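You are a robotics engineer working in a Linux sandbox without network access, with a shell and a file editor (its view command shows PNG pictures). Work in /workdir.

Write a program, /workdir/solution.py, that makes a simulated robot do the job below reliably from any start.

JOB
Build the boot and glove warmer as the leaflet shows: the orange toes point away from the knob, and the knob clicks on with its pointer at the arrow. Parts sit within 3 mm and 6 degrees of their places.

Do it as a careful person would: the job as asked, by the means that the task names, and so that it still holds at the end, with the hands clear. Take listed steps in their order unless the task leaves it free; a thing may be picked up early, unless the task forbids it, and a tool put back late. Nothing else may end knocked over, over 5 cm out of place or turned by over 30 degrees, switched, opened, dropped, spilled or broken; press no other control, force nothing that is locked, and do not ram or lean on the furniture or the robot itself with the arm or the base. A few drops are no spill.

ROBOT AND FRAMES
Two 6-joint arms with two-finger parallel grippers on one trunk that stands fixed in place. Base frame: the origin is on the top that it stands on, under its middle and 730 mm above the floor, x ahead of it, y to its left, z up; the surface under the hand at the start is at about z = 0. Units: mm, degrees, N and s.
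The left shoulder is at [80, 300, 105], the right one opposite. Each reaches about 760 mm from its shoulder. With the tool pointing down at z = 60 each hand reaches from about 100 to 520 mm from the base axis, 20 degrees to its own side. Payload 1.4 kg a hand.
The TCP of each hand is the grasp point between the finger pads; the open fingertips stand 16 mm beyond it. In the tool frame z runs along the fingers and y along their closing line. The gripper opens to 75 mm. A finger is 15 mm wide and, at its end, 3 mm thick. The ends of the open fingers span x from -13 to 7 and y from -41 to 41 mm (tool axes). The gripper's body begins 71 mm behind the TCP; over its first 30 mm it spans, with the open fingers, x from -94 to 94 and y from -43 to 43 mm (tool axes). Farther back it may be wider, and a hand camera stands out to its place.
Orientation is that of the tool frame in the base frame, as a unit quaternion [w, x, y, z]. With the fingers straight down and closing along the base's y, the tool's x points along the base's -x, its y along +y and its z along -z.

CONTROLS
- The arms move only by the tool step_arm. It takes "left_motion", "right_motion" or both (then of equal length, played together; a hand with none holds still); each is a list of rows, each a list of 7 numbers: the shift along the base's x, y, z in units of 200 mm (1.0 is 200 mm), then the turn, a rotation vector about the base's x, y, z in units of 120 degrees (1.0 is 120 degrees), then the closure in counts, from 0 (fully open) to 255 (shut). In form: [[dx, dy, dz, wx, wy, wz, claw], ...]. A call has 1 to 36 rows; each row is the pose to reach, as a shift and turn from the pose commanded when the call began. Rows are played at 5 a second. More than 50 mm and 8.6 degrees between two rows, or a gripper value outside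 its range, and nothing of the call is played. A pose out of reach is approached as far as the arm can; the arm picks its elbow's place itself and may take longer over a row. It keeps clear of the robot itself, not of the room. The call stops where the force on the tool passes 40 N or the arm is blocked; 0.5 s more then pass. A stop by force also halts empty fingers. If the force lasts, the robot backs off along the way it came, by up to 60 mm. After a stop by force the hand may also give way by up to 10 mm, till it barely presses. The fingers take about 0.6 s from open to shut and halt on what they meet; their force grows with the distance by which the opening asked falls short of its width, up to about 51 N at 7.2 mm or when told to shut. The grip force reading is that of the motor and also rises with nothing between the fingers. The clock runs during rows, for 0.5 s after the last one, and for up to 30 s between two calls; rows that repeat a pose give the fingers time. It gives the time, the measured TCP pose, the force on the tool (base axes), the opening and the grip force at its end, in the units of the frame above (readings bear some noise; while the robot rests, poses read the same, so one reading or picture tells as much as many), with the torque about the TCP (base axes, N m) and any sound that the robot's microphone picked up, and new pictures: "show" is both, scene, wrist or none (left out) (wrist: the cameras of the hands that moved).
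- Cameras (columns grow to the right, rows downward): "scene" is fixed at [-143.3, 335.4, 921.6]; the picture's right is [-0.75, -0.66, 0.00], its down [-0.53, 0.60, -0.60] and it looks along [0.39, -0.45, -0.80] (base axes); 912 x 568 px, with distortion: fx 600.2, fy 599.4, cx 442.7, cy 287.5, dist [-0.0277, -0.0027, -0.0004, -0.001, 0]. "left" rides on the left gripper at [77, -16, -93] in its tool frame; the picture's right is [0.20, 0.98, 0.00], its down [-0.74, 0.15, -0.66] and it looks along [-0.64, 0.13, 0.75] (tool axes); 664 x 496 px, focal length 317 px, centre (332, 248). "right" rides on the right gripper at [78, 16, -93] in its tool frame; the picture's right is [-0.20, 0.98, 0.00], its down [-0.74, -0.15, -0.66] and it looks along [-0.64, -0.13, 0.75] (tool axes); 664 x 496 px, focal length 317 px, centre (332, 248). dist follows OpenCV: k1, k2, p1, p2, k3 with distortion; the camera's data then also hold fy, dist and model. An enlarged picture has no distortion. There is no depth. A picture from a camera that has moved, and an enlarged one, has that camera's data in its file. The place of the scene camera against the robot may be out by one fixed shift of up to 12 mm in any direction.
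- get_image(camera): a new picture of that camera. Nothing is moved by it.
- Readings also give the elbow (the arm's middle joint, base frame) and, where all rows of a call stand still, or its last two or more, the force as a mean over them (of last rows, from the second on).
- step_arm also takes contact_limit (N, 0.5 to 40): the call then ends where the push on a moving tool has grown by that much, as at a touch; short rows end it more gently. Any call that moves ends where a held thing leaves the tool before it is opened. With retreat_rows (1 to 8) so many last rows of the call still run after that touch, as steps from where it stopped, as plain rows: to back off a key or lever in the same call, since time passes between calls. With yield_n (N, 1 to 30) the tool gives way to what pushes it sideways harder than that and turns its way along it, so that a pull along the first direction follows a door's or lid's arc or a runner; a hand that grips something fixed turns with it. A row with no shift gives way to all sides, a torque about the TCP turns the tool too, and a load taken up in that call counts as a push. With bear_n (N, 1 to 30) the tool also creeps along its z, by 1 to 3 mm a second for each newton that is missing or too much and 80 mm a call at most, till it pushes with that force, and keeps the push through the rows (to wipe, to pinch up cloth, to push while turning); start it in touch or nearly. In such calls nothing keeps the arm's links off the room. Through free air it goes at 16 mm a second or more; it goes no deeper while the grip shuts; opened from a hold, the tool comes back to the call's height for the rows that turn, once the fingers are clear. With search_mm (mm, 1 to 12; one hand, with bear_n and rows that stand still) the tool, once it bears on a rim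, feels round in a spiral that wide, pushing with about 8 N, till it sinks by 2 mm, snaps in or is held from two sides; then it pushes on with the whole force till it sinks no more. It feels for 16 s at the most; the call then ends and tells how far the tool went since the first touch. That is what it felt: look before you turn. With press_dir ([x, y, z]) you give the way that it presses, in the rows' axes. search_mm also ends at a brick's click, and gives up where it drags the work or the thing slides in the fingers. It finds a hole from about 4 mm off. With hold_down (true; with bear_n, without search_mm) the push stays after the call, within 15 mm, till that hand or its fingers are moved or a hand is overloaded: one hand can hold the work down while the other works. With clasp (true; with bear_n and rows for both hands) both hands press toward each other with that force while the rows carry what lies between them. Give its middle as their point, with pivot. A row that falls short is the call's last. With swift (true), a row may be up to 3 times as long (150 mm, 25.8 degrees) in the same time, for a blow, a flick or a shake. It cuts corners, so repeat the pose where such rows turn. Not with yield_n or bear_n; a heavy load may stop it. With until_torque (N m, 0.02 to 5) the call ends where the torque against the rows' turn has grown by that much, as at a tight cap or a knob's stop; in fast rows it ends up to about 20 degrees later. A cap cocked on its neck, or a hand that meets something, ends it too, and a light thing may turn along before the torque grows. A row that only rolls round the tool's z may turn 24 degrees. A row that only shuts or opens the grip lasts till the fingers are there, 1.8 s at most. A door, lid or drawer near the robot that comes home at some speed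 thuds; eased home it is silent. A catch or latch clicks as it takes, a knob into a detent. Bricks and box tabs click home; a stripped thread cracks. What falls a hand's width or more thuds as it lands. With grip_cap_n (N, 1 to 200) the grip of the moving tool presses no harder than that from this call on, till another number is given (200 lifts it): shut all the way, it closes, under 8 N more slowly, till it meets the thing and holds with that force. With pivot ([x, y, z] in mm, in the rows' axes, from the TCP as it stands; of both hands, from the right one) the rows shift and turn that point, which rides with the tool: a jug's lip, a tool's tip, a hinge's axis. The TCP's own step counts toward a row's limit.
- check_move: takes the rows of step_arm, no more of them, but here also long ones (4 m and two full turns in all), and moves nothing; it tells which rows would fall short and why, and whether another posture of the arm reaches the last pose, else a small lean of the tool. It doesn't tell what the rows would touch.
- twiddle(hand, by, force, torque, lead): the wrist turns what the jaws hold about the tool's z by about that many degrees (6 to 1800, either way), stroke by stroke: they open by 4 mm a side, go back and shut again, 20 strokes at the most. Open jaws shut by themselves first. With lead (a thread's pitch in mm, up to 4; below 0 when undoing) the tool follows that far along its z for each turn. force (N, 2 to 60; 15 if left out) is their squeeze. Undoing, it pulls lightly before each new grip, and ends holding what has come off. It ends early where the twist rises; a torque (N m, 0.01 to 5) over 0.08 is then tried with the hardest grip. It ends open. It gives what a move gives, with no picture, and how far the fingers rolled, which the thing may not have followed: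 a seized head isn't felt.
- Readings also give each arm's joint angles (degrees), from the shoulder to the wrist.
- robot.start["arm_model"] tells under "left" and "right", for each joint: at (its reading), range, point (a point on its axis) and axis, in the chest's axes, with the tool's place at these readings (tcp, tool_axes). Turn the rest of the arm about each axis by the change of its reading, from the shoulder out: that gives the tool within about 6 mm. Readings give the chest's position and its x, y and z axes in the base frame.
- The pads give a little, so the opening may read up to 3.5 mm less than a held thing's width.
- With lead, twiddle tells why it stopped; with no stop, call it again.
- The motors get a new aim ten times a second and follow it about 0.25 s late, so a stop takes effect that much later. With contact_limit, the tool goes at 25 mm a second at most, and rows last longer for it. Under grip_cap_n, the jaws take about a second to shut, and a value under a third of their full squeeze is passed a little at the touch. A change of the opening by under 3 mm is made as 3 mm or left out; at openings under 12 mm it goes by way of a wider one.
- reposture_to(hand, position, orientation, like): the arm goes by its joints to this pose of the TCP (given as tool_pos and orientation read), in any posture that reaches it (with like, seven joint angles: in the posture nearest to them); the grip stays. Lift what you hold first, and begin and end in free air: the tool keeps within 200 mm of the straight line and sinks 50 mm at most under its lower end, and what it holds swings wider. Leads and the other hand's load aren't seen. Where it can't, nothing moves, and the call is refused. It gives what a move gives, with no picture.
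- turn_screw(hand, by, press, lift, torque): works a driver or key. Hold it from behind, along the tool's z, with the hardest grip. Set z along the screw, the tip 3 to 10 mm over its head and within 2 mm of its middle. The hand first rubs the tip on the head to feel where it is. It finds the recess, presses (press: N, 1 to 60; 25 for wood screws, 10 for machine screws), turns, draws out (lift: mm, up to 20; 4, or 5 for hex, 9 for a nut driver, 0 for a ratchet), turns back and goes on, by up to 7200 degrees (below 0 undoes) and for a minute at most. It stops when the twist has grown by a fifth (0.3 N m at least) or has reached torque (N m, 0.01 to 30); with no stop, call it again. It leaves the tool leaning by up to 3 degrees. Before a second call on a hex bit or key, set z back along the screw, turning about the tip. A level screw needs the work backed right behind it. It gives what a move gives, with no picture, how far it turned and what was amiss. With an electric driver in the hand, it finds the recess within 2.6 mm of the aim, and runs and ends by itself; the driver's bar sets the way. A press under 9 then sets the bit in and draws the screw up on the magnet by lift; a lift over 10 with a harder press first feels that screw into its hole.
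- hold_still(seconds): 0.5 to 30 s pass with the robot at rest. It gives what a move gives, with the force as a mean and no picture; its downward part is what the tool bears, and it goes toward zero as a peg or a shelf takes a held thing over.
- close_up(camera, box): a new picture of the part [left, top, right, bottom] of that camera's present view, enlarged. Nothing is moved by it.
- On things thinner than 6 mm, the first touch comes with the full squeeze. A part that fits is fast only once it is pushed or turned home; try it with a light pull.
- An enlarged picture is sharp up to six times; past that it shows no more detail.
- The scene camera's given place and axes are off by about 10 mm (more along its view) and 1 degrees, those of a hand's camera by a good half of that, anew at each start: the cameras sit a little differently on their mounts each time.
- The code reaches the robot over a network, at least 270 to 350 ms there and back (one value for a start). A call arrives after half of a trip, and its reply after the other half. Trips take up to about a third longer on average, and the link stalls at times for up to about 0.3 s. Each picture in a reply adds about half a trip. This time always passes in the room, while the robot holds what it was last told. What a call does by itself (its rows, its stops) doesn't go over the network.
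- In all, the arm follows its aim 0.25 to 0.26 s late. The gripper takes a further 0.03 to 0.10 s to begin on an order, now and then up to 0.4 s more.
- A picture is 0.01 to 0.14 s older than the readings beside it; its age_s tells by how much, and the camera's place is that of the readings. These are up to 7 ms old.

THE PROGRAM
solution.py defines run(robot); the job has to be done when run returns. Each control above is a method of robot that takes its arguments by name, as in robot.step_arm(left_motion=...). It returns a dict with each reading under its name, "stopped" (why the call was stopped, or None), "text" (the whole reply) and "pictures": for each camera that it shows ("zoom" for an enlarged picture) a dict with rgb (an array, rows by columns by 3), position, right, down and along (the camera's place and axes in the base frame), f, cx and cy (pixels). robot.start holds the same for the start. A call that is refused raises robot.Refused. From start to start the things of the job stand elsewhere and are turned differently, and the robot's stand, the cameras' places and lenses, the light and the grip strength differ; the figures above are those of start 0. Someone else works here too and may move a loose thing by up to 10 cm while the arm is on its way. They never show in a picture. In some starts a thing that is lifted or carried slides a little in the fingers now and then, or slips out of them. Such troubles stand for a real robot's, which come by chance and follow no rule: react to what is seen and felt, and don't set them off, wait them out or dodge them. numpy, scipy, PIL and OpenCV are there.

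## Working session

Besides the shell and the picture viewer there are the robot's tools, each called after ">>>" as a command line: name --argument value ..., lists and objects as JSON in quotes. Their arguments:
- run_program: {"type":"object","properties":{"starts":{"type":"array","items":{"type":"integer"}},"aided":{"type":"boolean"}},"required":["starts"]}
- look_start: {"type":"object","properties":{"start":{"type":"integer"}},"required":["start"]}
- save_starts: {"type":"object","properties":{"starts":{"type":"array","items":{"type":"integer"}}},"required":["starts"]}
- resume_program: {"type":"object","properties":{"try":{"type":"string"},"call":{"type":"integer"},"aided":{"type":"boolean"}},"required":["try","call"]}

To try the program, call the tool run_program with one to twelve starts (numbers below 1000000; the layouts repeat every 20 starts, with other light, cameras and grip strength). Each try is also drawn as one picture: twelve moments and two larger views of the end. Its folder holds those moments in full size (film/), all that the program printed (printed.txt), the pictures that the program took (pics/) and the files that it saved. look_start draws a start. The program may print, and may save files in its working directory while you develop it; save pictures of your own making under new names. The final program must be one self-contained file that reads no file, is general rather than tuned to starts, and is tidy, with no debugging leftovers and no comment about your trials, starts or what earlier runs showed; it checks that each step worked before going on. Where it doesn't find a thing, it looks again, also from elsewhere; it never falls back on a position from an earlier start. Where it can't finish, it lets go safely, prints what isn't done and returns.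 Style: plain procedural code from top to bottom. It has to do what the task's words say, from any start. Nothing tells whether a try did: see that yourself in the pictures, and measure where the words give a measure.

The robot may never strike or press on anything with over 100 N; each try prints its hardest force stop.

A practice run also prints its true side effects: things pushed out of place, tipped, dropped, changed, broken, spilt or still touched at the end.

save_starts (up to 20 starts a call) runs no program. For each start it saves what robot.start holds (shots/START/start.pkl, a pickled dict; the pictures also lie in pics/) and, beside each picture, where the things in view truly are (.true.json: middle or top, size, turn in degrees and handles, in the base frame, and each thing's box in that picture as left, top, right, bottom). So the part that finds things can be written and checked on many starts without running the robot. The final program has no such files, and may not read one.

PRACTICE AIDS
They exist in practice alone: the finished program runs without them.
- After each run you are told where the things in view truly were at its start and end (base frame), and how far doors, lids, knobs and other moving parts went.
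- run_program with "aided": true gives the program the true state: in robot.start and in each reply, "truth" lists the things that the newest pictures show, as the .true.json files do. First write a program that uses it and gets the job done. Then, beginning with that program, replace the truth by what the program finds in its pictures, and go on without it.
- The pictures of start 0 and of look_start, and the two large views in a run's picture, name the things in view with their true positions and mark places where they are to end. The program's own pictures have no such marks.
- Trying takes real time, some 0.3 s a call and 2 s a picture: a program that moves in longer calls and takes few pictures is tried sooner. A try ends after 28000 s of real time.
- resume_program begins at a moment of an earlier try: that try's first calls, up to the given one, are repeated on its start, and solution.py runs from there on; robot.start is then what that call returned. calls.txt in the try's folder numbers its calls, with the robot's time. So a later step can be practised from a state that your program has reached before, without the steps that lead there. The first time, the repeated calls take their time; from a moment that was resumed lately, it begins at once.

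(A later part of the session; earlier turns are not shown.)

```bash
cd /workdir && cat build.sh && ls -la src dev tmp runs && cat src/a_geom.py
```

```text
#!/bin/bash
cd /workdir
if [ "$1" = dbg ]; then cat src/[a-f]_*.py src/z_debug.py > solution.py; else cat src/[a-f]_*.py > solution.py; fi
cat src/[a-f]_*.py > dev/lib.py
python3 -m py_compile solution.py
dev:
total 76
drwxr-xr-x  2 agent agent  4096 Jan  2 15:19 .
drwxr-xr-x 10 agent agent  4096 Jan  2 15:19 ..
-rw-r--r--  1 agent agent  1813 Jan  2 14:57 e1.py
-rw-r--r--  1 agent agent  1565 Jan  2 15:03 e2.py
-rw-r--r--  1 agent agent   988 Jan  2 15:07 e3.py
-rw-r--r--  1 agent agent   699 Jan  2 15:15 e4.py
-rw-r--r--  1 agent agent   749 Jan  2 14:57 exp_common.py
-rw-r--r--  1 agent agent  2182 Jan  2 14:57 kin.py
-rw-r--r--  1 agent agent 28688 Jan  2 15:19 lib.py
-rw-r--r--  1 agent agent  1671 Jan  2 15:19 off.py
-rw-r--r--  1 agent agent  4293 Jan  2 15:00 vis0.py

runs:
total 64
drwxr-xr-x 16 agent agent 4096 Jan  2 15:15 .
drwxr-xr-x 10 agent agent 4096 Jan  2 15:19 ..
drwxr-xr-x  4 agent agent 4096 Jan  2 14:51 001_start0
drwxr-xr-x  4 agent agent 4096 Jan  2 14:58 003_start1
drwxr-xr-x  4 agent agent 4096 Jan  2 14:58 003_start2
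drwxr-xr-x  4 agent agent 4096 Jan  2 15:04 004_start1
drwxr-xr-x  4 agent agent 4096 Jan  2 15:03 004_start4
drwxr-xr-x  4 agent agent 4096 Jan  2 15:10 005_start1
drwxr-xr-x  4 agent agent 4096 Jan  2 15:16 006_start0
drwxr-xr-x  4 agent agent 4096 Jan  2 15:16 006_start19
drwxr-xr-x  4 agent agent 4096 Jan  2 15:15 006_start23
drwxr-xr-x  4 agent agent 4096 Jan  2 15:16 006_start24
drwxr-xr-x  4 agent agent 4096 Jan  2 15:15 006_start27
drwxr-xr-x  4 agent agent 4096 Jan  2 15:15 006_start31
drwxr-xr-x  4 agent agent 4096 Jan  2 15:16 006_start35
drwxr-xr-x  4 agent agent 4096 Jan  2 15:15 006_start38

src:
total 40
drwxr-xr-x  2 agent agent  4096 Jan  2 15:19 .
drwxr-xr-x 10 agent agent  4096 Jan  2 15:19 ..
-rw-r--r--  1 agent agent  6883 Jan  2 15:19 a_geom.py
-rw-r--r--  1 agent agent  8108 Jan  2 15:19 b_models.py
-rw-r--r--  1 agent agent 13697 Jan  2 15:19 c_vision.py
-rw-r--r--  1 agent agent     0 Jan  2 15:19 d_detect.py
-rw-r--r--  1 agent agent     0 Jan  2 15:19 e_motion.py
-rw-r--r--  1 agent agent     0 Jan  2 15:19 f_task.py
-rw-r--r--  1 agent agent     0 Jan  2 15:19 z_debug.py

tmp:
total 25488
drwxr-xr-x  2 agent agent    4096 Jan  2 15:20 .
drwxr-xr-x 10 agent agent    4096 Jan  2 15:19 ..
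-rw-r--r--  1 agent agent 1228302 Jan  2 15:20 a.png
-rw-r--r--  1 agent agent 1753328 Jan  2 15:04 b.png
-rw-r--r--  1 agent agent    1726 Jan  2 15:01 c1.py
-rw-r--r--  1 agent agent    1775 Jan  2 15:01 c2.py
-rw-r--r--  1 agent agent  109743 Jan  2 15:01 cal.pkl
-rw-r--r--  1 agent agent   10145 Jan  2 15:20 cal6.pkl
-rw-r--r--  1 agent agent    1156 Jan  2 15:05 f1.py
-rw-r--r--  1 agent agent    1493 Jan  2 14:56 kin.py
-rw-r--r--  1 agent agent     648 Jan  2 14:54 lay.py
-rw-r--r--  1 agent agent 3664532 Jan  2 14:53 leaf.png
-rw-r--r--  1 agent agent     789 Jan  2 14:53 leaf.py
-rw-r--r--  1 agent agent 3485932 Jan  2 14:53 m0.png
-rw-r--r--  1 agent agent 3429889 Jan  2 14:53 m1.png
-rw-r--r--  1 agent agent 3328736 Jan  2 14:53 m2.png
-rw-r--r--  1 agent agent 3403382 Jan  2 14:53 m3.png
-rw-r--r--  1 agent agent 3467752 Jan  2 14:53 m4.png
-rw-r--r--  1 agent agent     291 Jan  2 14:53 mont.py
-rw-r--r--  1 agent agent     919 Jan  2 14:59 rect.py
-rw-r--r--  1 agent agent    2469 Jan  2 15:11 s1.py
-rw-r--r--  1 agent agent    2913 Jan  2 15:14 sv.py
-rw-r--r--  1 agent agent     729 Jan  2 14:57 t.py
-rw-r--r--  1 agent agent     826 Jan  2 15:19 t1.py
-rw-r--r--  1 agent agent 2142025 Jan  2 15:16 w.png
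"""Build the boot and glove warmer in the order of its leaflet.

The hand cameras survey the table and are calibrated on the fingers and on the warmer's base.
Each part is then measured where it stands, gripped, measured again in the hand, lined up over
its seat, pushed home and checked. Units are mm, degrees and N; poses are 4 x 4 matrices.
"""
from types import SimpleNamespace

import cv2
import numpy as np
from scipy.spatial.transform import Rotation


class Trouble(Exception):
    """A step did not work."""


# ---------------------------------------------------------------- poses

def rot_x(angle):
    c, s = np.cos(np.radians(angle)), np.sin(np.radians(angle))
    return np.array([[1, 0, 0], [0, c, -s], [0, s, c]])


def rot_y(angle):
    c, s = np.cos(np.radians(angle)), np.sin(np.radians(angle))
    return np.array([[c, 0, s], [0, 1, 0], [-s, 0, c]])


def rot_z(angle):
    c, s = np.cos(np.radians(angle)), np.sin(np.radians(angle))
    return np.array([[c, -s, 0], [s, c, 0], [0, 0, 1]])


def pose(rotation=np.eye(3), position=(0, 0, 0)):
    T = np.eye(4)
    T[:3, :3], T[:3, 3] = rotation, position
    return T


def shift(x, y, z):
    return pose(position=(x, y, z))


def inverse(T):
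    return pose(T[:3, :3].T, -T[:3, :3].T @ T[:3, 3])


def apply(T, points):
    return np.asarray(points) @ T[:3, :3].T + T[:3, 3]


def from_twist(twist):
    """Pose from six numbers: a shift and a rotation vector."""
    return pose(cv2.Rodrigues(np.radians(np.array(twist[3:6], float)))[0], twist[:3])


def to_twist(T):
    return np.r_[T[:3, 3], Rotation.from_matrix(T[:3, :3]).as_rotvec(degrees=True)]


def gap(A, B):
    """Distance and angle between two poses."""
    cosine = (np.sum(A[:3, :3] * B[:3, :3]) - 1) / 2
    return np.linalg.norm(A[:3, 3] - B[:3, 3]), np.degrees(np.arccos(np.clip(cosine, -1, 1)))


def heading(T):
    return np.degrees(np.arctan2(T[1, 0], T[0, 0]))


def lean(T):
    return np.degrees(np.arccos(np.clip(T[2, 2], -1, 1)))


def wrap(angle):
    return (angle + 180) % 360 - 180


# ---------------------------------------------------------------- the arms

SIDE = {'left': -1.0, 'right': 1.0}
OTHER = {'left': 'right', 'right': 'left'}
JOINT_LOW = np.array([-148.0, -88, 2, -88, 2, -118])
JOINT_HIGH = np.array([173.0, 118, 175, 88, 178, 118])
TOOL_DOWN = np.diag([-1.0, 1, -1])
UPPER_ARM, FOREARM, WRIST = 264.0, (245.0, 60.0), 74.0
TOOL_OFFSET = np.array([44.0, 0, 166.3])
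LINK_MASSES = [(1, (0, 0, 132), 1.4), (2, (122, 0, 40), 1.0), (3, (20, 0, -50), 0.45),
               (4, (0, 0, -30), 0.4), (5, (0, 0, -80), 0.6)]


def arm_origin(hand):
    return np.array([60.0, -300 * SIDE[hand], 104.9])


def link_poses(hand, q):
    """Frames of the six links and of the tool."""
    s = SIDE[hand]
    steps = [pose(rot_y(q[1]), (20, 0, 0)),
             pose(rot_y(q[2] - 90), (0, 0, UPPER_ARM)),
             pose(rot_y(q[3] - 90), (FOREARM[0], 0, FOREARM[1])),
             pose(rot_x(s * (90 - q[4])), (0, 0, -WRIST)),
             pose(rot_z(-s * q[5])),
             pose(TOOL_DOWN, TOOL_DOWN @ TOOL_OFFSET)]
    frames = [pose(rot_z(s * q[0]), arm_origin(hand))]
    for step in steps:
        frames.append(frames[-1] @ step)
    return frames


def tool_pose(hand, q):
    return link_poses(hand, q)[-1]


def solve_joints(hand, T):
    """Elbow-up joint angles for a tool pose, or None if it is too far away."""
    s = SIDE[hand]
    wrist = T[:3, 3] - T[:3, :3] @ TOOL_OFFSET - arm_origin(hand)
    yaw = np.degrees(np.arctan2(wrist[1], wrist[0]))
    M = rot_z(-yaw) @ T[:3, :3] @ TOOL_DOWN
    pitch = np.arctan2(M[0, 2], M[2, 2])
    side = np.degrees(np.arcsin(-np.clip(M[1, 2], -1, 1)))
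    roll = np.degrees(np.arctan2(M[1, 0], M[1, 1]))
    x = np.hypot(wrist[0], wrist[1]) - 20 + WRIST * np.sin(pitch)
    z = wrist[2] + WRIST * np.cos(pitch)
    a, b, d = UPPER_ARM, np.hypot(*FOREARM), np.hypot(x, z)
    if not 20 < d < a + b:
        return None
    shoulder = np.degrees(np.arctan2(x, z) - np.arccos((a * a + d * d - b * b) / (2 * a * d)))
    elbow = np.degrees(np.arccos((d * d - a * a - b * b) / (2 * a * b)) + np.arctan2(FOREARM[1], FOREARM[0]))
    return np.array([s * yaw, shoulder, elbow, np.degrees(pitch) - shoulder - elbow + 180,
                     90 - s * side, -s * roll])


def joint_room(q):
    """Degrees left to the nearest joint limit."""
    return -99.0 if q is None else min((q - JOINT_LOW).min(), (JOINT_HIGH - q).min())


def gravity_torques(hand, q):
    """Torques of the arm's own weight about its three pitch joints, in N m."""
    frames = link_poses(hand, q)
    outward = frames[0][:3, 0]
    loads = [(link, apply(frames[link], centre) @ outward, mass) for link, centre, mass in LINK_MASSES]
    return np.array([sum(0.00981 * mass * (reach - frames[j][:3, 3] @ outward)
                         for link, reach, mass in loads if link >= j) for j in (1, 2, 3)])


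def read_joints(reply, hand):
    """Joint angles, averaged with those that follow from the pose reading."""
    w, x, y, z = reply[hand + '_orientation']
    T = pose(Rotation.from_quat([x, y, z, w]).as_matrix(), reply[hand + '_tool_pos'])
    q = np.delete(np.array(reply[hand + '_joint angles'], float), 2)
    other = solve_joints(hand, T)
    return (q + other) / 2 if other is not None and abs(other - q).max() < 0.5 else q


def camera_mount(hand):
    s = SIDE[hand]
    axes = np.array([[-0.2035 * s, 0.979, 0], [-0.7385, -0.1535 * s, -0.6565], [-0.643, -0.1335 * s, 0.754]])
    return pose(Rotation.from_matrix(axes.T).as_matrix(), (77.0, 16.0 * s, -93.0))


# ---------------------------------------------------------------- calibration
# One vector holds, for each arm, six joint offsets, the error of the camera's mount and the sag
# of the three pitch joints, and after them the place and heading of the warmer's base.

MOUNT = {hand: camera_mount(hand) for hand in SIDE}
ARM_STATE = {'left': slice(0, 15), 'right': slice(15, 30)}
BASE_STATE = slice(30, 33)
ARM_MEAN = [0.0] * 12 + [0.3, 0.05, 0.5]
ARM_SPREAD = [0.8, 0.8, 0.8, 1.5, 1.5, 3.0] + [5.0] * 3 + [1.3] * 3 + [0.15, 0.1, 0.4]
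JOINT_PLAY = np.array([0.12, 0.08, 0.08, 0.15, 0.15, 0.15])


def joint_errors(state, hand, q):
    arm = state[ARM_STATE[hand]]
    return arm[:6] + np.r_[0, arm[12:15] * gravity_torques(hand, q), 0, 0]


def true_tool(state, hand, q):
    return tool_pose(hand, q + joint_errors(state, hand, q))


def true_mount(state, hand):
    return MOUNT[hand] @ from_twist(state[ARM_STATE[hand]][6:12])


def true_camera(state, hand, q):
    return true_tool(state, hand, q) @ true_mount(state, hand)


def joints_for(state, hand, T):
    """Joint readings at which the tool truly has the pose T, or None."""
    q = solve_joints(hand, T)
    return None if q is None else q - joint_errors(state, hand, q)


def base_pose(state):
    x, y, turn = state[BASE_STATE]
    return pose(rot_z(turn), (x, y, 0))
```

```bash
cd /workdir && cat src/b_models.py src/c_vision.py
```

```text
# ---------------------------------------------------------------- shapes of the parts
# A shape is a list of convex pieces and a table of marks: edges drawn on its faces. A row of that
# table holds a point, the edge's direction, the face's normal and the edge's sign: 1 if the mark
# is darker than its surroundings, -1 if it is lighter.

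def directions(around, levels):
    return np.array([[np.cos(up) * np.cos(a), np.cos(up) * np.sin(a), np.sin(up)]
                     for up in np.linspace(-np.pi / 2, np.pi / 2, levels + 2)[1:-1]
                     for a in np.arange(around) * 2 * np.pi / around] + [[0, 0, 1], [0, 0, -1]])


FACETS = directions(16, 7)


def piece(points):
    points = np.asarray(points, float)
    centre = (points.min(0) + points.max(0)) / 2
    return SimpleNamespace(points=points, reach=(points @ FACETS.T).max(0), centre=centre,
                           radius=np.linalg.norm(points - centre, axis=1).max())


def turned(profile, x=0.0, y=0.0):
    """Convex solid of revolution from (radius, height) pairs."""
    angles = np.arange(64) * np.pi / 32
    return piece(np.vstack([np.c_[x + r * np.cos(angles), y + r * np.sin(angles), np.full(64, z)]
                            for r, z in profile]))


def rounded(corners, radius):
    """Convex hull of equal balls."""
    return piece((np.array(corners, float)[:, None] + radius * FACETS).reshape(-1, 3))


def block(low, high, radius=0.0):
    corners = [(x, y, z) for x in (low[0] + radius, high[0] - radius)
               for y in (low[1] + radius, high[1] - radius) for z in (low[2] + radius, high[2] - radius)]
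    return rounded(corners, radius) if radius else piece(corners)


def mark(corners, sign, spacing=3.0):
    """Edges of a flat polygon whose corners run anticlockwise, seen from outside."""
    corners = np.array(corners, float)
    normal = np.cross(corners[1] - corners[0], corners[2] - corners[1])
    rows = []
    for a, b in zip(corners, np.roll(corners, -1, 0)):
        length = np.linalg.norm(b - a)
        count = max(1, int(length / spacing))
        for k in range(count):
            rows.append([*(a + (b - a) * (k + 1) / (count + 1)), *(b - a) / length,
                         *normal / np.linalg.norm(normal), sign])
    return np.array(rows)


def bar(x0, x1, half_width, z, sign, turn=0.0, origin=(0, 0, 0)):
    corners = [(x0, -half_width, z), (x1, -half_width, z), (x1, half_width, z), (x0, half_width, z)]
    return mark(apply(pose(rot_z(turn), origin), corners), sign)


def grille(x, y, z, spokes):
    """The eight openings in a spigot; without the spokes if their heading isn't known."""
    rows = []
    for k in range(8):
        R = rot_z(45 * k)
        for angle in (15, 30):
            out = R @ rot_z(angle)
            rows.append([*(out[:, 0] * 13.3 + (x, y, z)), *out[:, 1], 0, 0, 1, 1])
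        for r in (6.5, 11.0) if spokes else ():
            for s in (1, -1):
                rows.append([*(R @ (r, 1.15 * s, 0) + (x, y, z)), *(R[:, 0] * s), 0, 0, 1, 1])
    return np.array(rows)


def spigot(z, x=0.0, y=0.0):
    return turned([(17, z), (17, z + 16), (15.2, z + 18)], x, y)


def shape(pieces, marks=(), **facts):
    points = np.vstack([p.points for p in pieces])
    return SimpleNamespace(pieces=pieces, marks=np.vstack([np.zeros((0, 10)), *marks]),
                           low=points.min(0), high=points.max(0), **facts)


def tube_shape(length, colour):
    body = turned([(20.4, 0), (21, 0.6), (21, length - 0.6), (20.4, length)])
    return shape([body, spigot(length)], [grille(0, 0, length + 18, False)], colour=colour, round=True,
                 sections=[(15, 19), (length / 2, 19), (length - 10, 19)])


def boot_shape():
    outline = [(-17, 24), (18, 24), (48, 44), (48, 52), (-17, 52)]
    body = rounded([(x, y, z) for x, z in outline for y in (-17, 17)], 4)
    vents = [bar(x - 1.5, x + 1.5, 13, 56, 1) for x in (2, 10, 18, 26, 34)]
    return shape([turned([(20.4, 0), (21, 0.6), (21, 20)]), body], vents, colour='orange', round=False,
                 sections=[(12, 17), (30, 19), (50, 19)])


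def filter_shape():
    mesh = [mark([(6 * s, -30 * s, 5), (6 * s, 30 * s, 5), (6 * s, 30 * s, 41), (6 * s, -30 * s, 41)], 1)
            for s in (1, -1)]
    return shape([block((-6, -35, 0), (6, 35, 46), 1), block((-6, -15, 45), (6, 15, 62), 1.5)], mesh,
                 colour='white', round=False, sections=[(48, 5), (54, 5), (60, 5)])


FRONT_SEATS = [(-36.0, 97.0), (-36.0, -97.0)]
REAR_SEATS = [(41.6, 55.0), (41.6, -55.0)]
SLOT_X, SHAFT_X, DECK = -4.2, -44.8, 60.0


def base_shape():
    seats = FRONT_SEATS + REAR_SEATS
    marks = [grille(x, y, DECK + 18, True) for x, y in seats]
    marks += [bar(18, 22.1, 0.85, DECK, -1, 30 * k, (SHAFT_X, 0, 0)) for k in range(-4, 5)]
    marks.append(mark([(SHAFT_X - 15.5, 0, DECK), (SHAFT_X - 24, 4.2, DECK), (SHAFT_X - 24, -4.2, DECK)], -1, 2.5))
    marks.append(bar(SLOT_X - 6.35, SLOT_X + 6.35, 35.35, DECK, 1))
    pieces = [block((-75, -130, 0), (75, 130, DECK), 6)] + [spigot(DECK, x, y) for x, y in seats]
    return shape(pieces, marks, colour='blue', round=False)


SHAPES = {
    'base': base_shape(),
    'filter': filter_shape(),
    'rest': shape([block((-22, -44, 0), (22, 44, 18), 1)], colour='brown', round=False),
    'knob': shape([turned([(15, 0), (15, 8), (14.2, 17), (13.5, 18)])], [bar(0.5, 13.5, 1.3, 18, 1)],
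                  colour='white', round=False, sections=[(6, 12), (11, 12), (16, 12)]),
    'short tube': tube_shape(70, 'black'),
    'long tube': tube_shape(100, 'grey'),
    'glove nozzle': shape([turned([(20.4, 0), (21, 0.6), (21, 28), (18.5, 44), (14, 59), (12.5, 62.5), (10, 64)])],
                          colour='yellow', round=True, sections=[(12, 18), (30, 18), (50, 14)]),
    'boot nozzle': boot_shape(),
}

# A finger's outer front edge and inner back edge as (x, distance from the pad, z) in the tool frame.
FINGER_FRONT = [(5.2, 2.8, 15), (6, 4.6, 3), (6.3, 6.1, -6.7), (6, 11.4, -21), (6, 16.6, -34), (6.7, 19.3, -41)]
FINGER_BACK = [(2.3, 0.2, 15.8), (-2.6, 0.2, 15.3), (-7, 0.2, 10.4), (-21, 0.2, -3), (-43, 0.2, -27)]
FINGER_PIECES = [
    [(5.5, 0, 16), (5.5, 3, 16), (-2.6, 0, 16), (-2.6, 3, 16), (7, 0, -7), (7, 6.2, -7), (-24, 0, -7), (-24, 5, -7)],
    [(7, 0, -7), (7, 6.2, -7), (-24, 0, -7), (-24, 5, -7), (9, 0, -41), (9, 19.5, -41), (-56, 0, -41), (-56, 15, -41)],
    [(9, 0, -41), (9, 19.5, -41), (-56, 0, -41), (-56, 15, -41), (14, 0, -66), (14, 21, -66), (-78, 0, -66), (-78, 21, -66)]]


def hand_shape(opening):
    pieces = [piece([(x, s * (opening / 2 + y), z) for x, y, z in corners])
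              for corners in FINGER_PIECES for s in (1, -1)]
    return shape(pieces + [block((-94, -58, -100), (10, 58, -62))])


def finger_edges(opening):
    """Outline of the fingers as the hand's own camera sees it: points, directions and signs."""
    rows = []
    for s in (1, -1):
        line = np.array([(x, s * (opening / 2 + y), z) for x, y, z in FINGER_FRONT[::-1] + FINGER_BACK])[::s]
        for a, b in zip(line, line[1:]):
            length = np.linalg.norm(b - a)
            count = max(1, int(length / 1.5))
            rows += [[*(a + (b - a) * (k + 0.5) / count), *(b - a) / length, 1] for k in range(count)]
    return np.array(rows)


def rod(a, b, radius):
    return piece((np.array([a, b], float)[:, None] + radius * directions(8, 3)).reshape(-1, 3))


POLE = ((-5.0, 0.0, 90.0), (-130.0, 0.0, 560.0))
STAND = shape([turned([(48, 0), (48, 45), (35, 110)]), rod(*POLE, 28)]
              + [turned([(45, 0), (45, 70)], 60, y) for y in (300, -300)]
              + [block((22, y - 102, 0), (98, y + 102, 8)) for y in (300, -300)])


def arm_shape(hand, q, with_hand):
    f = link_poses(hand, q)
    pieces = [rod(f[0][:3, 3] - (0, 0, 30), f[1][:3, 3], 48), rod(f[1][:3, 3], f[2][:3, 3], 42)]
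    if with_hand:
        pieces += [rod(f[2][:3, 3], f[3][:3, 3], 55), rod(f[3][:3, 3], apply(f[6], (-44, 0, -90)), 75),
                   rod(*apply(f[6], [(-20, 0, -20), (-44, 0, -80)]), 65),
                   rod(*apply(f[6], [(77, 0, -93), (0, 0, -105)]), 35)]
    return shape(pieces)


# ---------------------------------------------------------------- fitting shapes to pictures
# A body is a pair of a shape and its pose. Edges are rows of a point, a direction and a sign
# (0 for an outline, which may be lighter or darker than what lies behind it).

def make_view(picture, hand, q, opening):
    image = cv2.GaussianBlur(picture['rgb'].astype(np.float32), (0, 0), 0.7)
    return SimpleNamespace(image=image, f=picture['f'], centre=np.array([picture['cx'], picture['cy']]) - 0.5,
                           size=np.array(image.shape[1::-1]), hand=hand, q=q, opening=opening, slopes={})


def project(view, points):
    return points[..., :2] / np.maximum(points[..., 2:], 5) * view.f + view.centre


def in_picture(view, pixels, border=4):
    return np.all((pixels > border) & (pixels < view.size - 1 - border), axis=-1)


def sample(image, pixels):
    pixels = np.clip(pixels, -9, 9999).astype(np.float32)
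    return cv2.remap(image, pixels[..., 0], pixels[..., 1], cv2.INTER_LINEAR, borderMode=cv2.BORDER_REPLICATE)


def blocked(part, eye, points, margin):
    """Which points the convex piece, grown by the margin, hides from the eye."""
    rays = points - eye
    nearest = np.clip(rays @ (part.centre - eye) / np.sum(rays * rays, axis=1), 0, 1)
    near = np.linalg.norm(eye + nearest[:, None] * rays - part.centre, axis=1) < part.radius + margin + 1
    hidden = np.zeros(len(points), bool)
    if near.any():
        rate = rays[near] @ FACETS.T
        rate[rate == 0] = 1e-9
        meet = (part.reach + margin - FACETS @ eye) / rate
        enter, leave = np.where(rate < 0, meet, 0).max(1), np.where(rate > 0, meet, 9).min(1)
        hidden[near] = (enter < leave) & (enter < 1)
    return hidden


def hidden_by(bodies, eye, points, margin, spare=None):
    hidden = np.zeros(len(points), bool)
    for number, (form, T) in enumerate(bodies):
        back = inverse(T)
        local_eye, local = apply(back, eye), apply(back, points)
        for index, part in enumerate(form.pieces):
            if (number, index) != spare:
                hidden |= blocked(part, local_eye, local, margin)
    return hidden


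def outline(part, eye, step):
    """Edges along the outline of a convex piece, about `step` radians apart as the eye sees them."""
    ahead = -FACETS[np.argmax(FACETS @ eye - part.reach)]
    across = np.cross(ahead, (0.36, 0.48, 0.8))
    across /= np.linalg.norm(across)
    rays = part.points - eye
    flat = np.c_[rays @ across, rays @ np.cross(ahead, across)] / np.maximum(rays @ ahead, 1e-3)[:, None]
    corners = part.points[cv2.convexHull((flat * 100).astype(np.float32), clockwise=True, returnPoints=False)[:, 0]]
    sides = np.roll(corners, -1, 0) - corners
    middles = corners + sides / 2 - eye
    spans = np.linalg.norm(np.cross(sides, middles), axis=1) / np.sum(middles * middles, axis=1)
    ends = np.cumsum(spans)
    places = np.arange(step / 2, ends[-1], step)
    k = np.searchsorted(ends, places)
    points = corners[k] + sides[k] * (1 - (ends[k] - places) / spans[k])[:, None]
    return np.c_[points, sides[k] / np.linalg.norm(sides[k], axis=1)[:, None], np.zeros(len(k))]


def visible_edges(view, T, bodies, screens):
    """Edges of the bodies that the view shows. T takes their common frame to the camera's, where the screens lie."""
    eye = inverse(T)[:3, 3]
    groups = []
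    for number, (form, place) in enumerate(bodies):
        local_eye = apply(inverse(place), eye)
        step = np.clip(2.5 / np.linalg.norm(local_eye), 2.5 / view.f, 8 / view.f)
        sight = local_eye - form.marks[:, :3]
        facing = np.sum(sight * form.marks[:, 6:9], axis=1) > 0.3 * np.linalg.norm(sight, axis=1)
        lists = [(None, form.marks[facing][:, [0, 1, 2, 3, 4, 5, 9]])]
        lists += [((number, index), outline(part, local_eye, step)) for index, part in enumerate(form.pieces)]
        for own, edges in lists:
            edges = np.c_[apply(place, edges[:, :3]), edges[:, 3:6] @ place[:3, :3].T, edges[:, 6]]
            seen = apply(T, edges[:, :3])
            edges = edges[(seen[:, 2] > 20) & in_picture(view, project(view, seen))]
            if len(edges) and own:
                beyond = eye + (edges[:, :3] - eye) * 2
                siblings = hidden_by([(form, place)], eye, beyond, 0.3, (0, own[1]))
                edges = edges[~siblings & ~hidden_by(bodies, eye, edges[:, :3], 0.3, own)]
            elif len(edges):
                others = bodies[:number] + bodies[number + 1:]
                edges = edges[~hidden_by(others, eye, edges[:, :3], 1.0) & ~hidden_by([(form, place)], eye, edges[:, :3], -1.0)]
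            groups.append(edges)
    edges = np.vstack(groups)
    return edges[~hidden_by(screens, np.zeros(3), apply(T, edges[:, :3]), 2.0)] if len(edges) else edges


def edges_in_view(view, T, edges):
    """Points in the camera's frame, their pixels and the outward normals there."""
    points = apply(T, edges[:, :3])
    pixels = project(view, points)
    along = project(view, points + 0.1 * edges[:, 3:6] @ T[:3, :3].T) - pixels
    return points, pixels, np.c_[-along[:, 1], along[:, 0]] / (np.linalg.norm(along, axis=1)[:, None] + 1e-9)


def edge_jacobian(view, T, edges, points, normals):
    """Pixels that each edge moves outward for a unit of each twist component."""
    pull = np.c_[normals, -np.sum(normals * points[:, :2], axis=1) / points[:, 2]] * view.f / points[:, 2:]
    pull = pull @ T[:3, :3]
    return np.c_[pull, np.radians(np.cross(edges[:, :3], pull))]


def find_edges(view, pixels, normals, signs, reach):
    """Offset along each normal of the likeliest step in the picture, and whether there is one."""
    offsets = np.arange(-reach - 1, reach + 1.01, 0.5)
    line = pixels[:, None] + offsets[:, None] * normals[:, None]
    aside = normals[:, None, ::-1] * (0.8, -0.8)
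    profile = (sample(view.image, line + aside) + sample(view.image, line - aside)) / 2
    change = profile[:, 2:] - profile[:, :-2]
    strength = np.where(signs[:, None] == 0, np.sqrt(np.mean(change ** 2, axis=2)), change.mean(2) * signs[:, None])
    offsets = offsets[2:-2]
    before, here, after = strength[:, :-2], strength[:, 1:-1], strength[:, 2:]
    peaks = (here >= before) & (here > after) & (here > 1.2 + 0.012 * profile[:, 2:-2].mean(2))
    best = np.argmax(np.where(peaks, here * np.exp(-(offsets / reach) ** 2), -1), axis=1)
    pick = np.arange(len(best)), best
    bend = np.minimum(before[pick] - 2 * here[pick] + after[pick], -1e-6)
    return offsets[best] + np.clip(0.25 * (before[pick] - after[pick]) / bend, -0.3, 0.3), peaks[pick]


def slope_field(view, blur):
    """Saturated gradients of brightness and of hue."""
    if blur not in view.slopes:
        logs = np.log(view.image + 12)
        layers = []
        for layer in (logs.mean(2), logs[..., 0] - logs[..., 2]):
            layer = cv2.GaussianBlur(layer, (0, 0), blur)
            slope = np.dstack([cv2.Sobel(layer, -1, 1, 0), cv2.Sobel(layer, -1, 0, 1)]) * blur
            layers.append(slope / (np.linalg.norm(slope, axis=2, keepdims=True) + 0.45))
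        view.slopes[blur] = np.dstack(layers)
    return view.slopes[blur]


def rough_fit(view, T, edges, spread):
    """Twist, within the covariance `spread`, that lays the edges best on steps in the picture."""
    edges = edges[::1 + len(edges) // 180]
    points, pixels, normals = edges_in_view(view, T, edges)
    J = edge_jacobian(view, T, edges, points, normals)
    root = np.linalg.cholesky(spread + 1e-9 * np.eye(6))
    random = np.random.default_rng(0)
    mean, scatter = np.zeros(6), 1.3 * np.eye(6)
    for _ in range(7):
        wobble = np.sqrt(np.mean(np.sum((J @ root @ scatter) ** 2, axis=1)))
        if wobble < 0.8:
            break
        draws = mean + random.normal(size=(700, 6)) @ scatter.T
        twists = draws @ root.T
        turns = Rotation.from_rotvec(twists[:, 3:], degrees=True).as_matrix()
        moved = apply(T, edges[:, :3] @ turns.transpose(0, 2, 1) + twists[:, None, :3])
        slope = sample(slope_field(view, 4 if wobble > 12 else 2 if wobble > 4 else 1), project(view, moved))
        light, hue = np.sum(slope[..., :2] * normals, axis=2), np.sum(slope[..., 2:] * normals, axis=2)
        score = np.where(edges[:, 6] == 0, np.maximum(abs(light), abs(hue)), light * edges[:, 6]).mean(1)
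        best = draws[np.argsort(0.004 * np.sum(draws ** 2, axis=1) - score)[:20]]
        mean = (best[:3].mean(0) + best.mean(0)) / 2
        scatter = np.linalg.cholesky(0.9 * (best - mean).T @ (best - mean) / len(best) + 0.08 * scatter @ scatter.T)
    return root @ mean


def fit_pose(view, guess, spread, edges_at):
    """Refine a pose in the camera's frame, given the covariance of its twist and a function that lists its edges.

    The result has the pose, the share of the edges that were found and the picture's information about the twist.
    """
    result = SimpleNamespace(pose=guess, share=0.0, count=0)
    edges = edges_at(guess)
    if len(edges) < 12:
        return result
    stiffness = np.linalg.inv(spread + 1e-9 * np.eye(6))
    T = guess @ from_twist(rough_fit(view, guess, edges, spread))
    for number, reach in enumerate((5, 4, 3, 3, 2, 2, 2)):
        if number in (0, 3):
            edges = edges_at(T)
            if len(edges) < 12:
                return result
        points, pixels, normals = edges_in_view(view, T, edges)
        offsets, found = find_edges(view, pixels, normals, edges[:, 6], reach)
        J = edge_jacobian(view, T, edges, points, normals)
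        noise = (0.8 ** 2 + (0.3 * view.f / points[:, 2]) ** 2) * max(1, len(edges) / 150)
        tolerance = np.hypot(0.35 * reach, 0.2 * view.f / points[:, 2])
        astray, step = to_twist(inverse(guess) @ T), np.zeros(6)
        for _ in range(5):
            weights = found / noise / (1 + ((offsets - J @ step) / tolerance / 1.5) ** 2) ** 2
            information, pull = J.T @ (J * weights[:, None]), J.T @ (weights * offsets)
            step = np.linalg.solve(information + stiffness, pull - stiffness @ astray)
        T = T @ from_twist(step)
    good = found & (abs(offsets - J @ step) < 1.2 * tolerance)
    return SimpleNamespace(pose=T, share=good.mean(), count=good.sum(), edges=edges, good=good,
                           information=information, pull=pull - information @ step,
                           spread=np.linalg.inv(information + stiffness))


def sensitivity(model, state, used):
    """Change of the model's pose, as a twist, with each of the used entries of the state."""
    back = inverse(model(state))
    A = np.zeros((6, len(state)))
    for k in used:
        nudged = state.copy()
        nudged[k] += 0.01
        A[:, k] = to_twist(back @ model(nudged)) / 0.01
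    return A


def calibrate(job, view, model, edges_at, least_share, least_count):
    """Fit what the model places in the camera's frame and correct the calibration by it.

    The model takes the calibration followed by the play in the joints. Returns whether the fit held.
    """
    size = len(job.state)
    start = np.r_[job.state, np.zeros(6)]
    spread = np.diag(np.r_[np.zeros(size), JOINT_PLAY ** 2])
    spread[:size, :size] = job.spread
    used = np.r_[ARM_STATE[view.hand], BASE_STATE, size:size + 6]
    A = sensitivity(model, start, used)
    fit = fit_pose(view, model(start), A @ spread @ A.T + np.diag([0.04] * 3 + [0.002] * 3), edges_at)
    if fit.share < least_share or fit.count < least_count:
        return False
    state, stiffness = start, np.linalg.inv(spread)
    for number in range(3):
        if number == 1:
            A = sensitivity(model, state, used)
        miss = to_twist(inverse(fit.pose) @ model(state))
        total = stiffness + A.T @ fit.information @ A
        state = state + np.linalg.solve(total, A.T @ (fit.pull - fit.information @ miss) - stiffness @ (state - start))
    if (state - start) @ stiffness @ (state - start) > 45:
        return False
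    job.state, job.spread = state[:size], np.linalg.inv(total)[:size, :size]
    view.q = view.q + state[size:]
    return True


def calibrate_on_fingers(job, view):
    edges = finger_edges(view.opening)
    return calibrate(job, view, lambda state: inverse(true_mount(state, view.hand)), lambda T: edges, 0.8, 80)


def view_camera(job, view):
    return true_camera(job.state, view.hand, view.q)


def robot_bodies(job, view):
    """The robot's own bodies that may stand in the view."""
    tool = true_tool(job.state, view.hand, view.q)
    return [(hand_shape(view.opening), tool), (arm_shape(view.hand, view.q, False), np.eye(4)),
            (arm_shape(OTHER[view.hand], view.other_q, True), np.eye(4)), (STAND, np.eye(4))]


def warmer_bodies(job):
    """The base and what is on it, in the base's frame."""
    return [(SHAPES['base'], np.eye(4))] + [(SHAPES[kind], seat) for kind, seat in job.built]


def loose_bodies(job, but=None):
    return [(SHAPES[part.kind], part.pose) for part in job.loose if part is not but]


def held_bodies(job, view):
    if job.held is None or job.held.hand != view.hand:
        return []
    return [(SHAPES[job.held.kind], true_tool(job.state, view.hand, view.q) @ job.held.pose)]


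def placed(T, bodies):
    return [(form, T @ place) for form, place in bodies]


def calibrate_on_warmer(job, view, least_share=0.6, least_count=60):
    def model(state):
        return inverse(true_camera(state, view.hand, view.q + state[-6:])) @ base_pose(state)

    screens = placed(inverse(view_camera(job, view)), robot_bodies(job, view) + loose_bodies(job) + held_bodies(job, view))
    bodies = warmer_bodies(job)
    return calibrate(job, view, model, lambda T: visible_edges(view, T, bodies, screens), least_share, least_count)
```

```bash
cd /workdir && cat dev/off.py tmp/t1.py dev/exp_common.py; cat dev/e4.py
```

```text
import sys,pickle;sys.path.insert(0,'/workdir/dev')
import lib;from lib import *
np.set_printoptions(precision=1,suppress=True,linewidth=170)
def newjob():
    return SimpleNamespace(state=np.array(ARM_MEAN*2+[0,0,0.]),spread=np.diag(np.array(ARM_SPREAD*2+[15,15,4.])**2),built=[],loose=[],held=None,table=None)
def survey_log(run):
    L=pickle.load(open(f'/workdir/runs/{run}/log.pkl','rb'));V=[]
    for k,d,kw in L:
        if k=='go' and d['pictures']:
            h=kw['h'];v=make_view(d['pictures'][h],h,read_joints(d,h),d[h+'_grip_width']);v.other_q=read_joints(d,OTHER[h]);v.rgb=d['pictures'][h]['rgb'];V.append(v)
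    return V,L[-1][2]['truth']
def draw(v,fits,k=2,gamma=.7):
    im=cv2.resize((255*(np.clip(v.image,0,255)/255)**gamma).astype('u1')[...,::-1],None,fx=k,fy=k,interpolation=cv2.INTER_CUBIC)
    for f in fits:
        if not hasattr(f,'edges'): continue
        P,uv,n=edges_in_view(v,f.pose,f.edges)
        for u,m,g in zip((uv+.5)*k-.5,n,f.good):
            cv2.circle(im,tuple((u*16).astype(int)),16,(0,255,0) if g else (0,0,255),-1,cv2.LINE_AA,4)
    return im
FITS=[]
_fp=lib.fit_pose
def fp(*a):
    r=_fp(*a);r.view=a[0];FITS.append(r);return r
lib.fit_pose=fp
RUNS=['006_start%d'%i for i in (23,24,27,31,35,38,19,0)]
KIND={'air filter':'filter','timer knob':'knob','filter rest':'rest','warmer base':'base'}
def true_part(t):
    k=KIND.get(t['name'],t['name'])
    if k not in SHAPES: return None
    turn={'base':90,'filter':90,'rest':90,'boot nozzle':90,'knob':-90}.get(k,0)
    T=pose(rot_z(t['yaw']+turn),(*t['centre'][:2],t['foot_top_z'][0]))
    if k=='boot nozzle': T=T@shift(-15.5,0,0)
    return SimpleNamespace(kind=k,pose=T)
import sys;sys.path.insert(0,'dev')
from off import *
import time
out={}
for run in RUNS:
    V,tr=survey_log(run);job=newjob();P=[p for p in map(true_part,tr) if p];t0=time.time()
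    b=[p for p in P if p.kind=='base'][0];job.state[30:]=*b.pose[:2,3],0;job.loose=[p for p in P if p is not b]
    s=''
    for v in V:
        ok=calibrate_on_fingers(job,v);s+=' %.2f%s'%(FITS[-1].share,'' if ok else '!')
    s+='\n   '
    job.spread[30:,30:]=np.eye(3)*.1
    for v in V:
        ok=calibrate_on_warmer(job,v);s+=' %.2f/%d%s'%(FITS[-1].share,FITS[-1].count,'' if ok else '!')
    print(run,s,round(time.time()-t0),'\n   ',job.state[:12],job.state[15:27])
    out[run]=(job.state,[v.q for v in V])
    if run.endswith('38'): cv2.imwrite('tmp/a.png',draw(V[2],[FITS[-22],FITS[-10]]))
pickle.dump(out,open('tmp/cal6.pkl','wb'))
import pickle
LOG=[]
S={}
def rec(kind,r,**kw):
    d={k:v for k,v in r.items() if k not in('pictures','truth')}
    d['pictures']={c:{k:v for k,v in p.items()} for c,p in r.get('pictures',{}).items()}
    LOG.append((kind,d,kw))
    if 'right_tool_pos' in r: S['r']=r
    return r
def dump(): pickle.dump(LOG,open('log.pkl','wb'))
def go(robot,h,T,g=0,show=None,step=40,**kw):
    A=reading(S['r'],h);q0=ik(h,A);q1=ik(h,T)
    n=1
    while True:
        P=[fk(h,q0+(q1-q0)*(i/n)) for i in range(n+1)]
        if all(dist(a,b)[0]<step and dist(a,b)[1]<8 for a,b in zip(P,P[1:])):break
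        n+=1
    rows=[row(A,p,g) for p in P[1:]]+[row(A,T,g)]
    if show: kw['show']=show
    return rec('go',robot.step_arm(**{h+'_motion':rows},**kw),T=T,h=h)
SURVEY=[[-14,-43,111,82,107,-88],[14,-25,119,40,25,106],[19,-21,116,66,33,101],[-64,-8,97,55,51,99],[-89,-40,113,82,67,105],[-130,-29,101,81,57,112]]
def run(robot):
    rec('start',robot.start)
    T={}
    def tr(r):
        for t in r.get('truth',[]): T[(t['name'],tuple(t['centre']))]=t
    tr(robot.start)
    for h in SIDE:
        s=SIDE[h];A=reading(S['r'],h)
        az=np.degrees(np.arctan2(A[1,3]+300*s,A[0,3]-60))
        go(robot,h,tool((*A[:2,3],200),az,22))
        for q in SURVEY:
            r=go(robot,h,fk(h,np.array(q,float)),show='wrist');tr(r)
            if r['stopped']: print(r['stopped'])
    rec('scene',robot.get_image(camera='scene'),truth=list(T.values()))
    dump()
```

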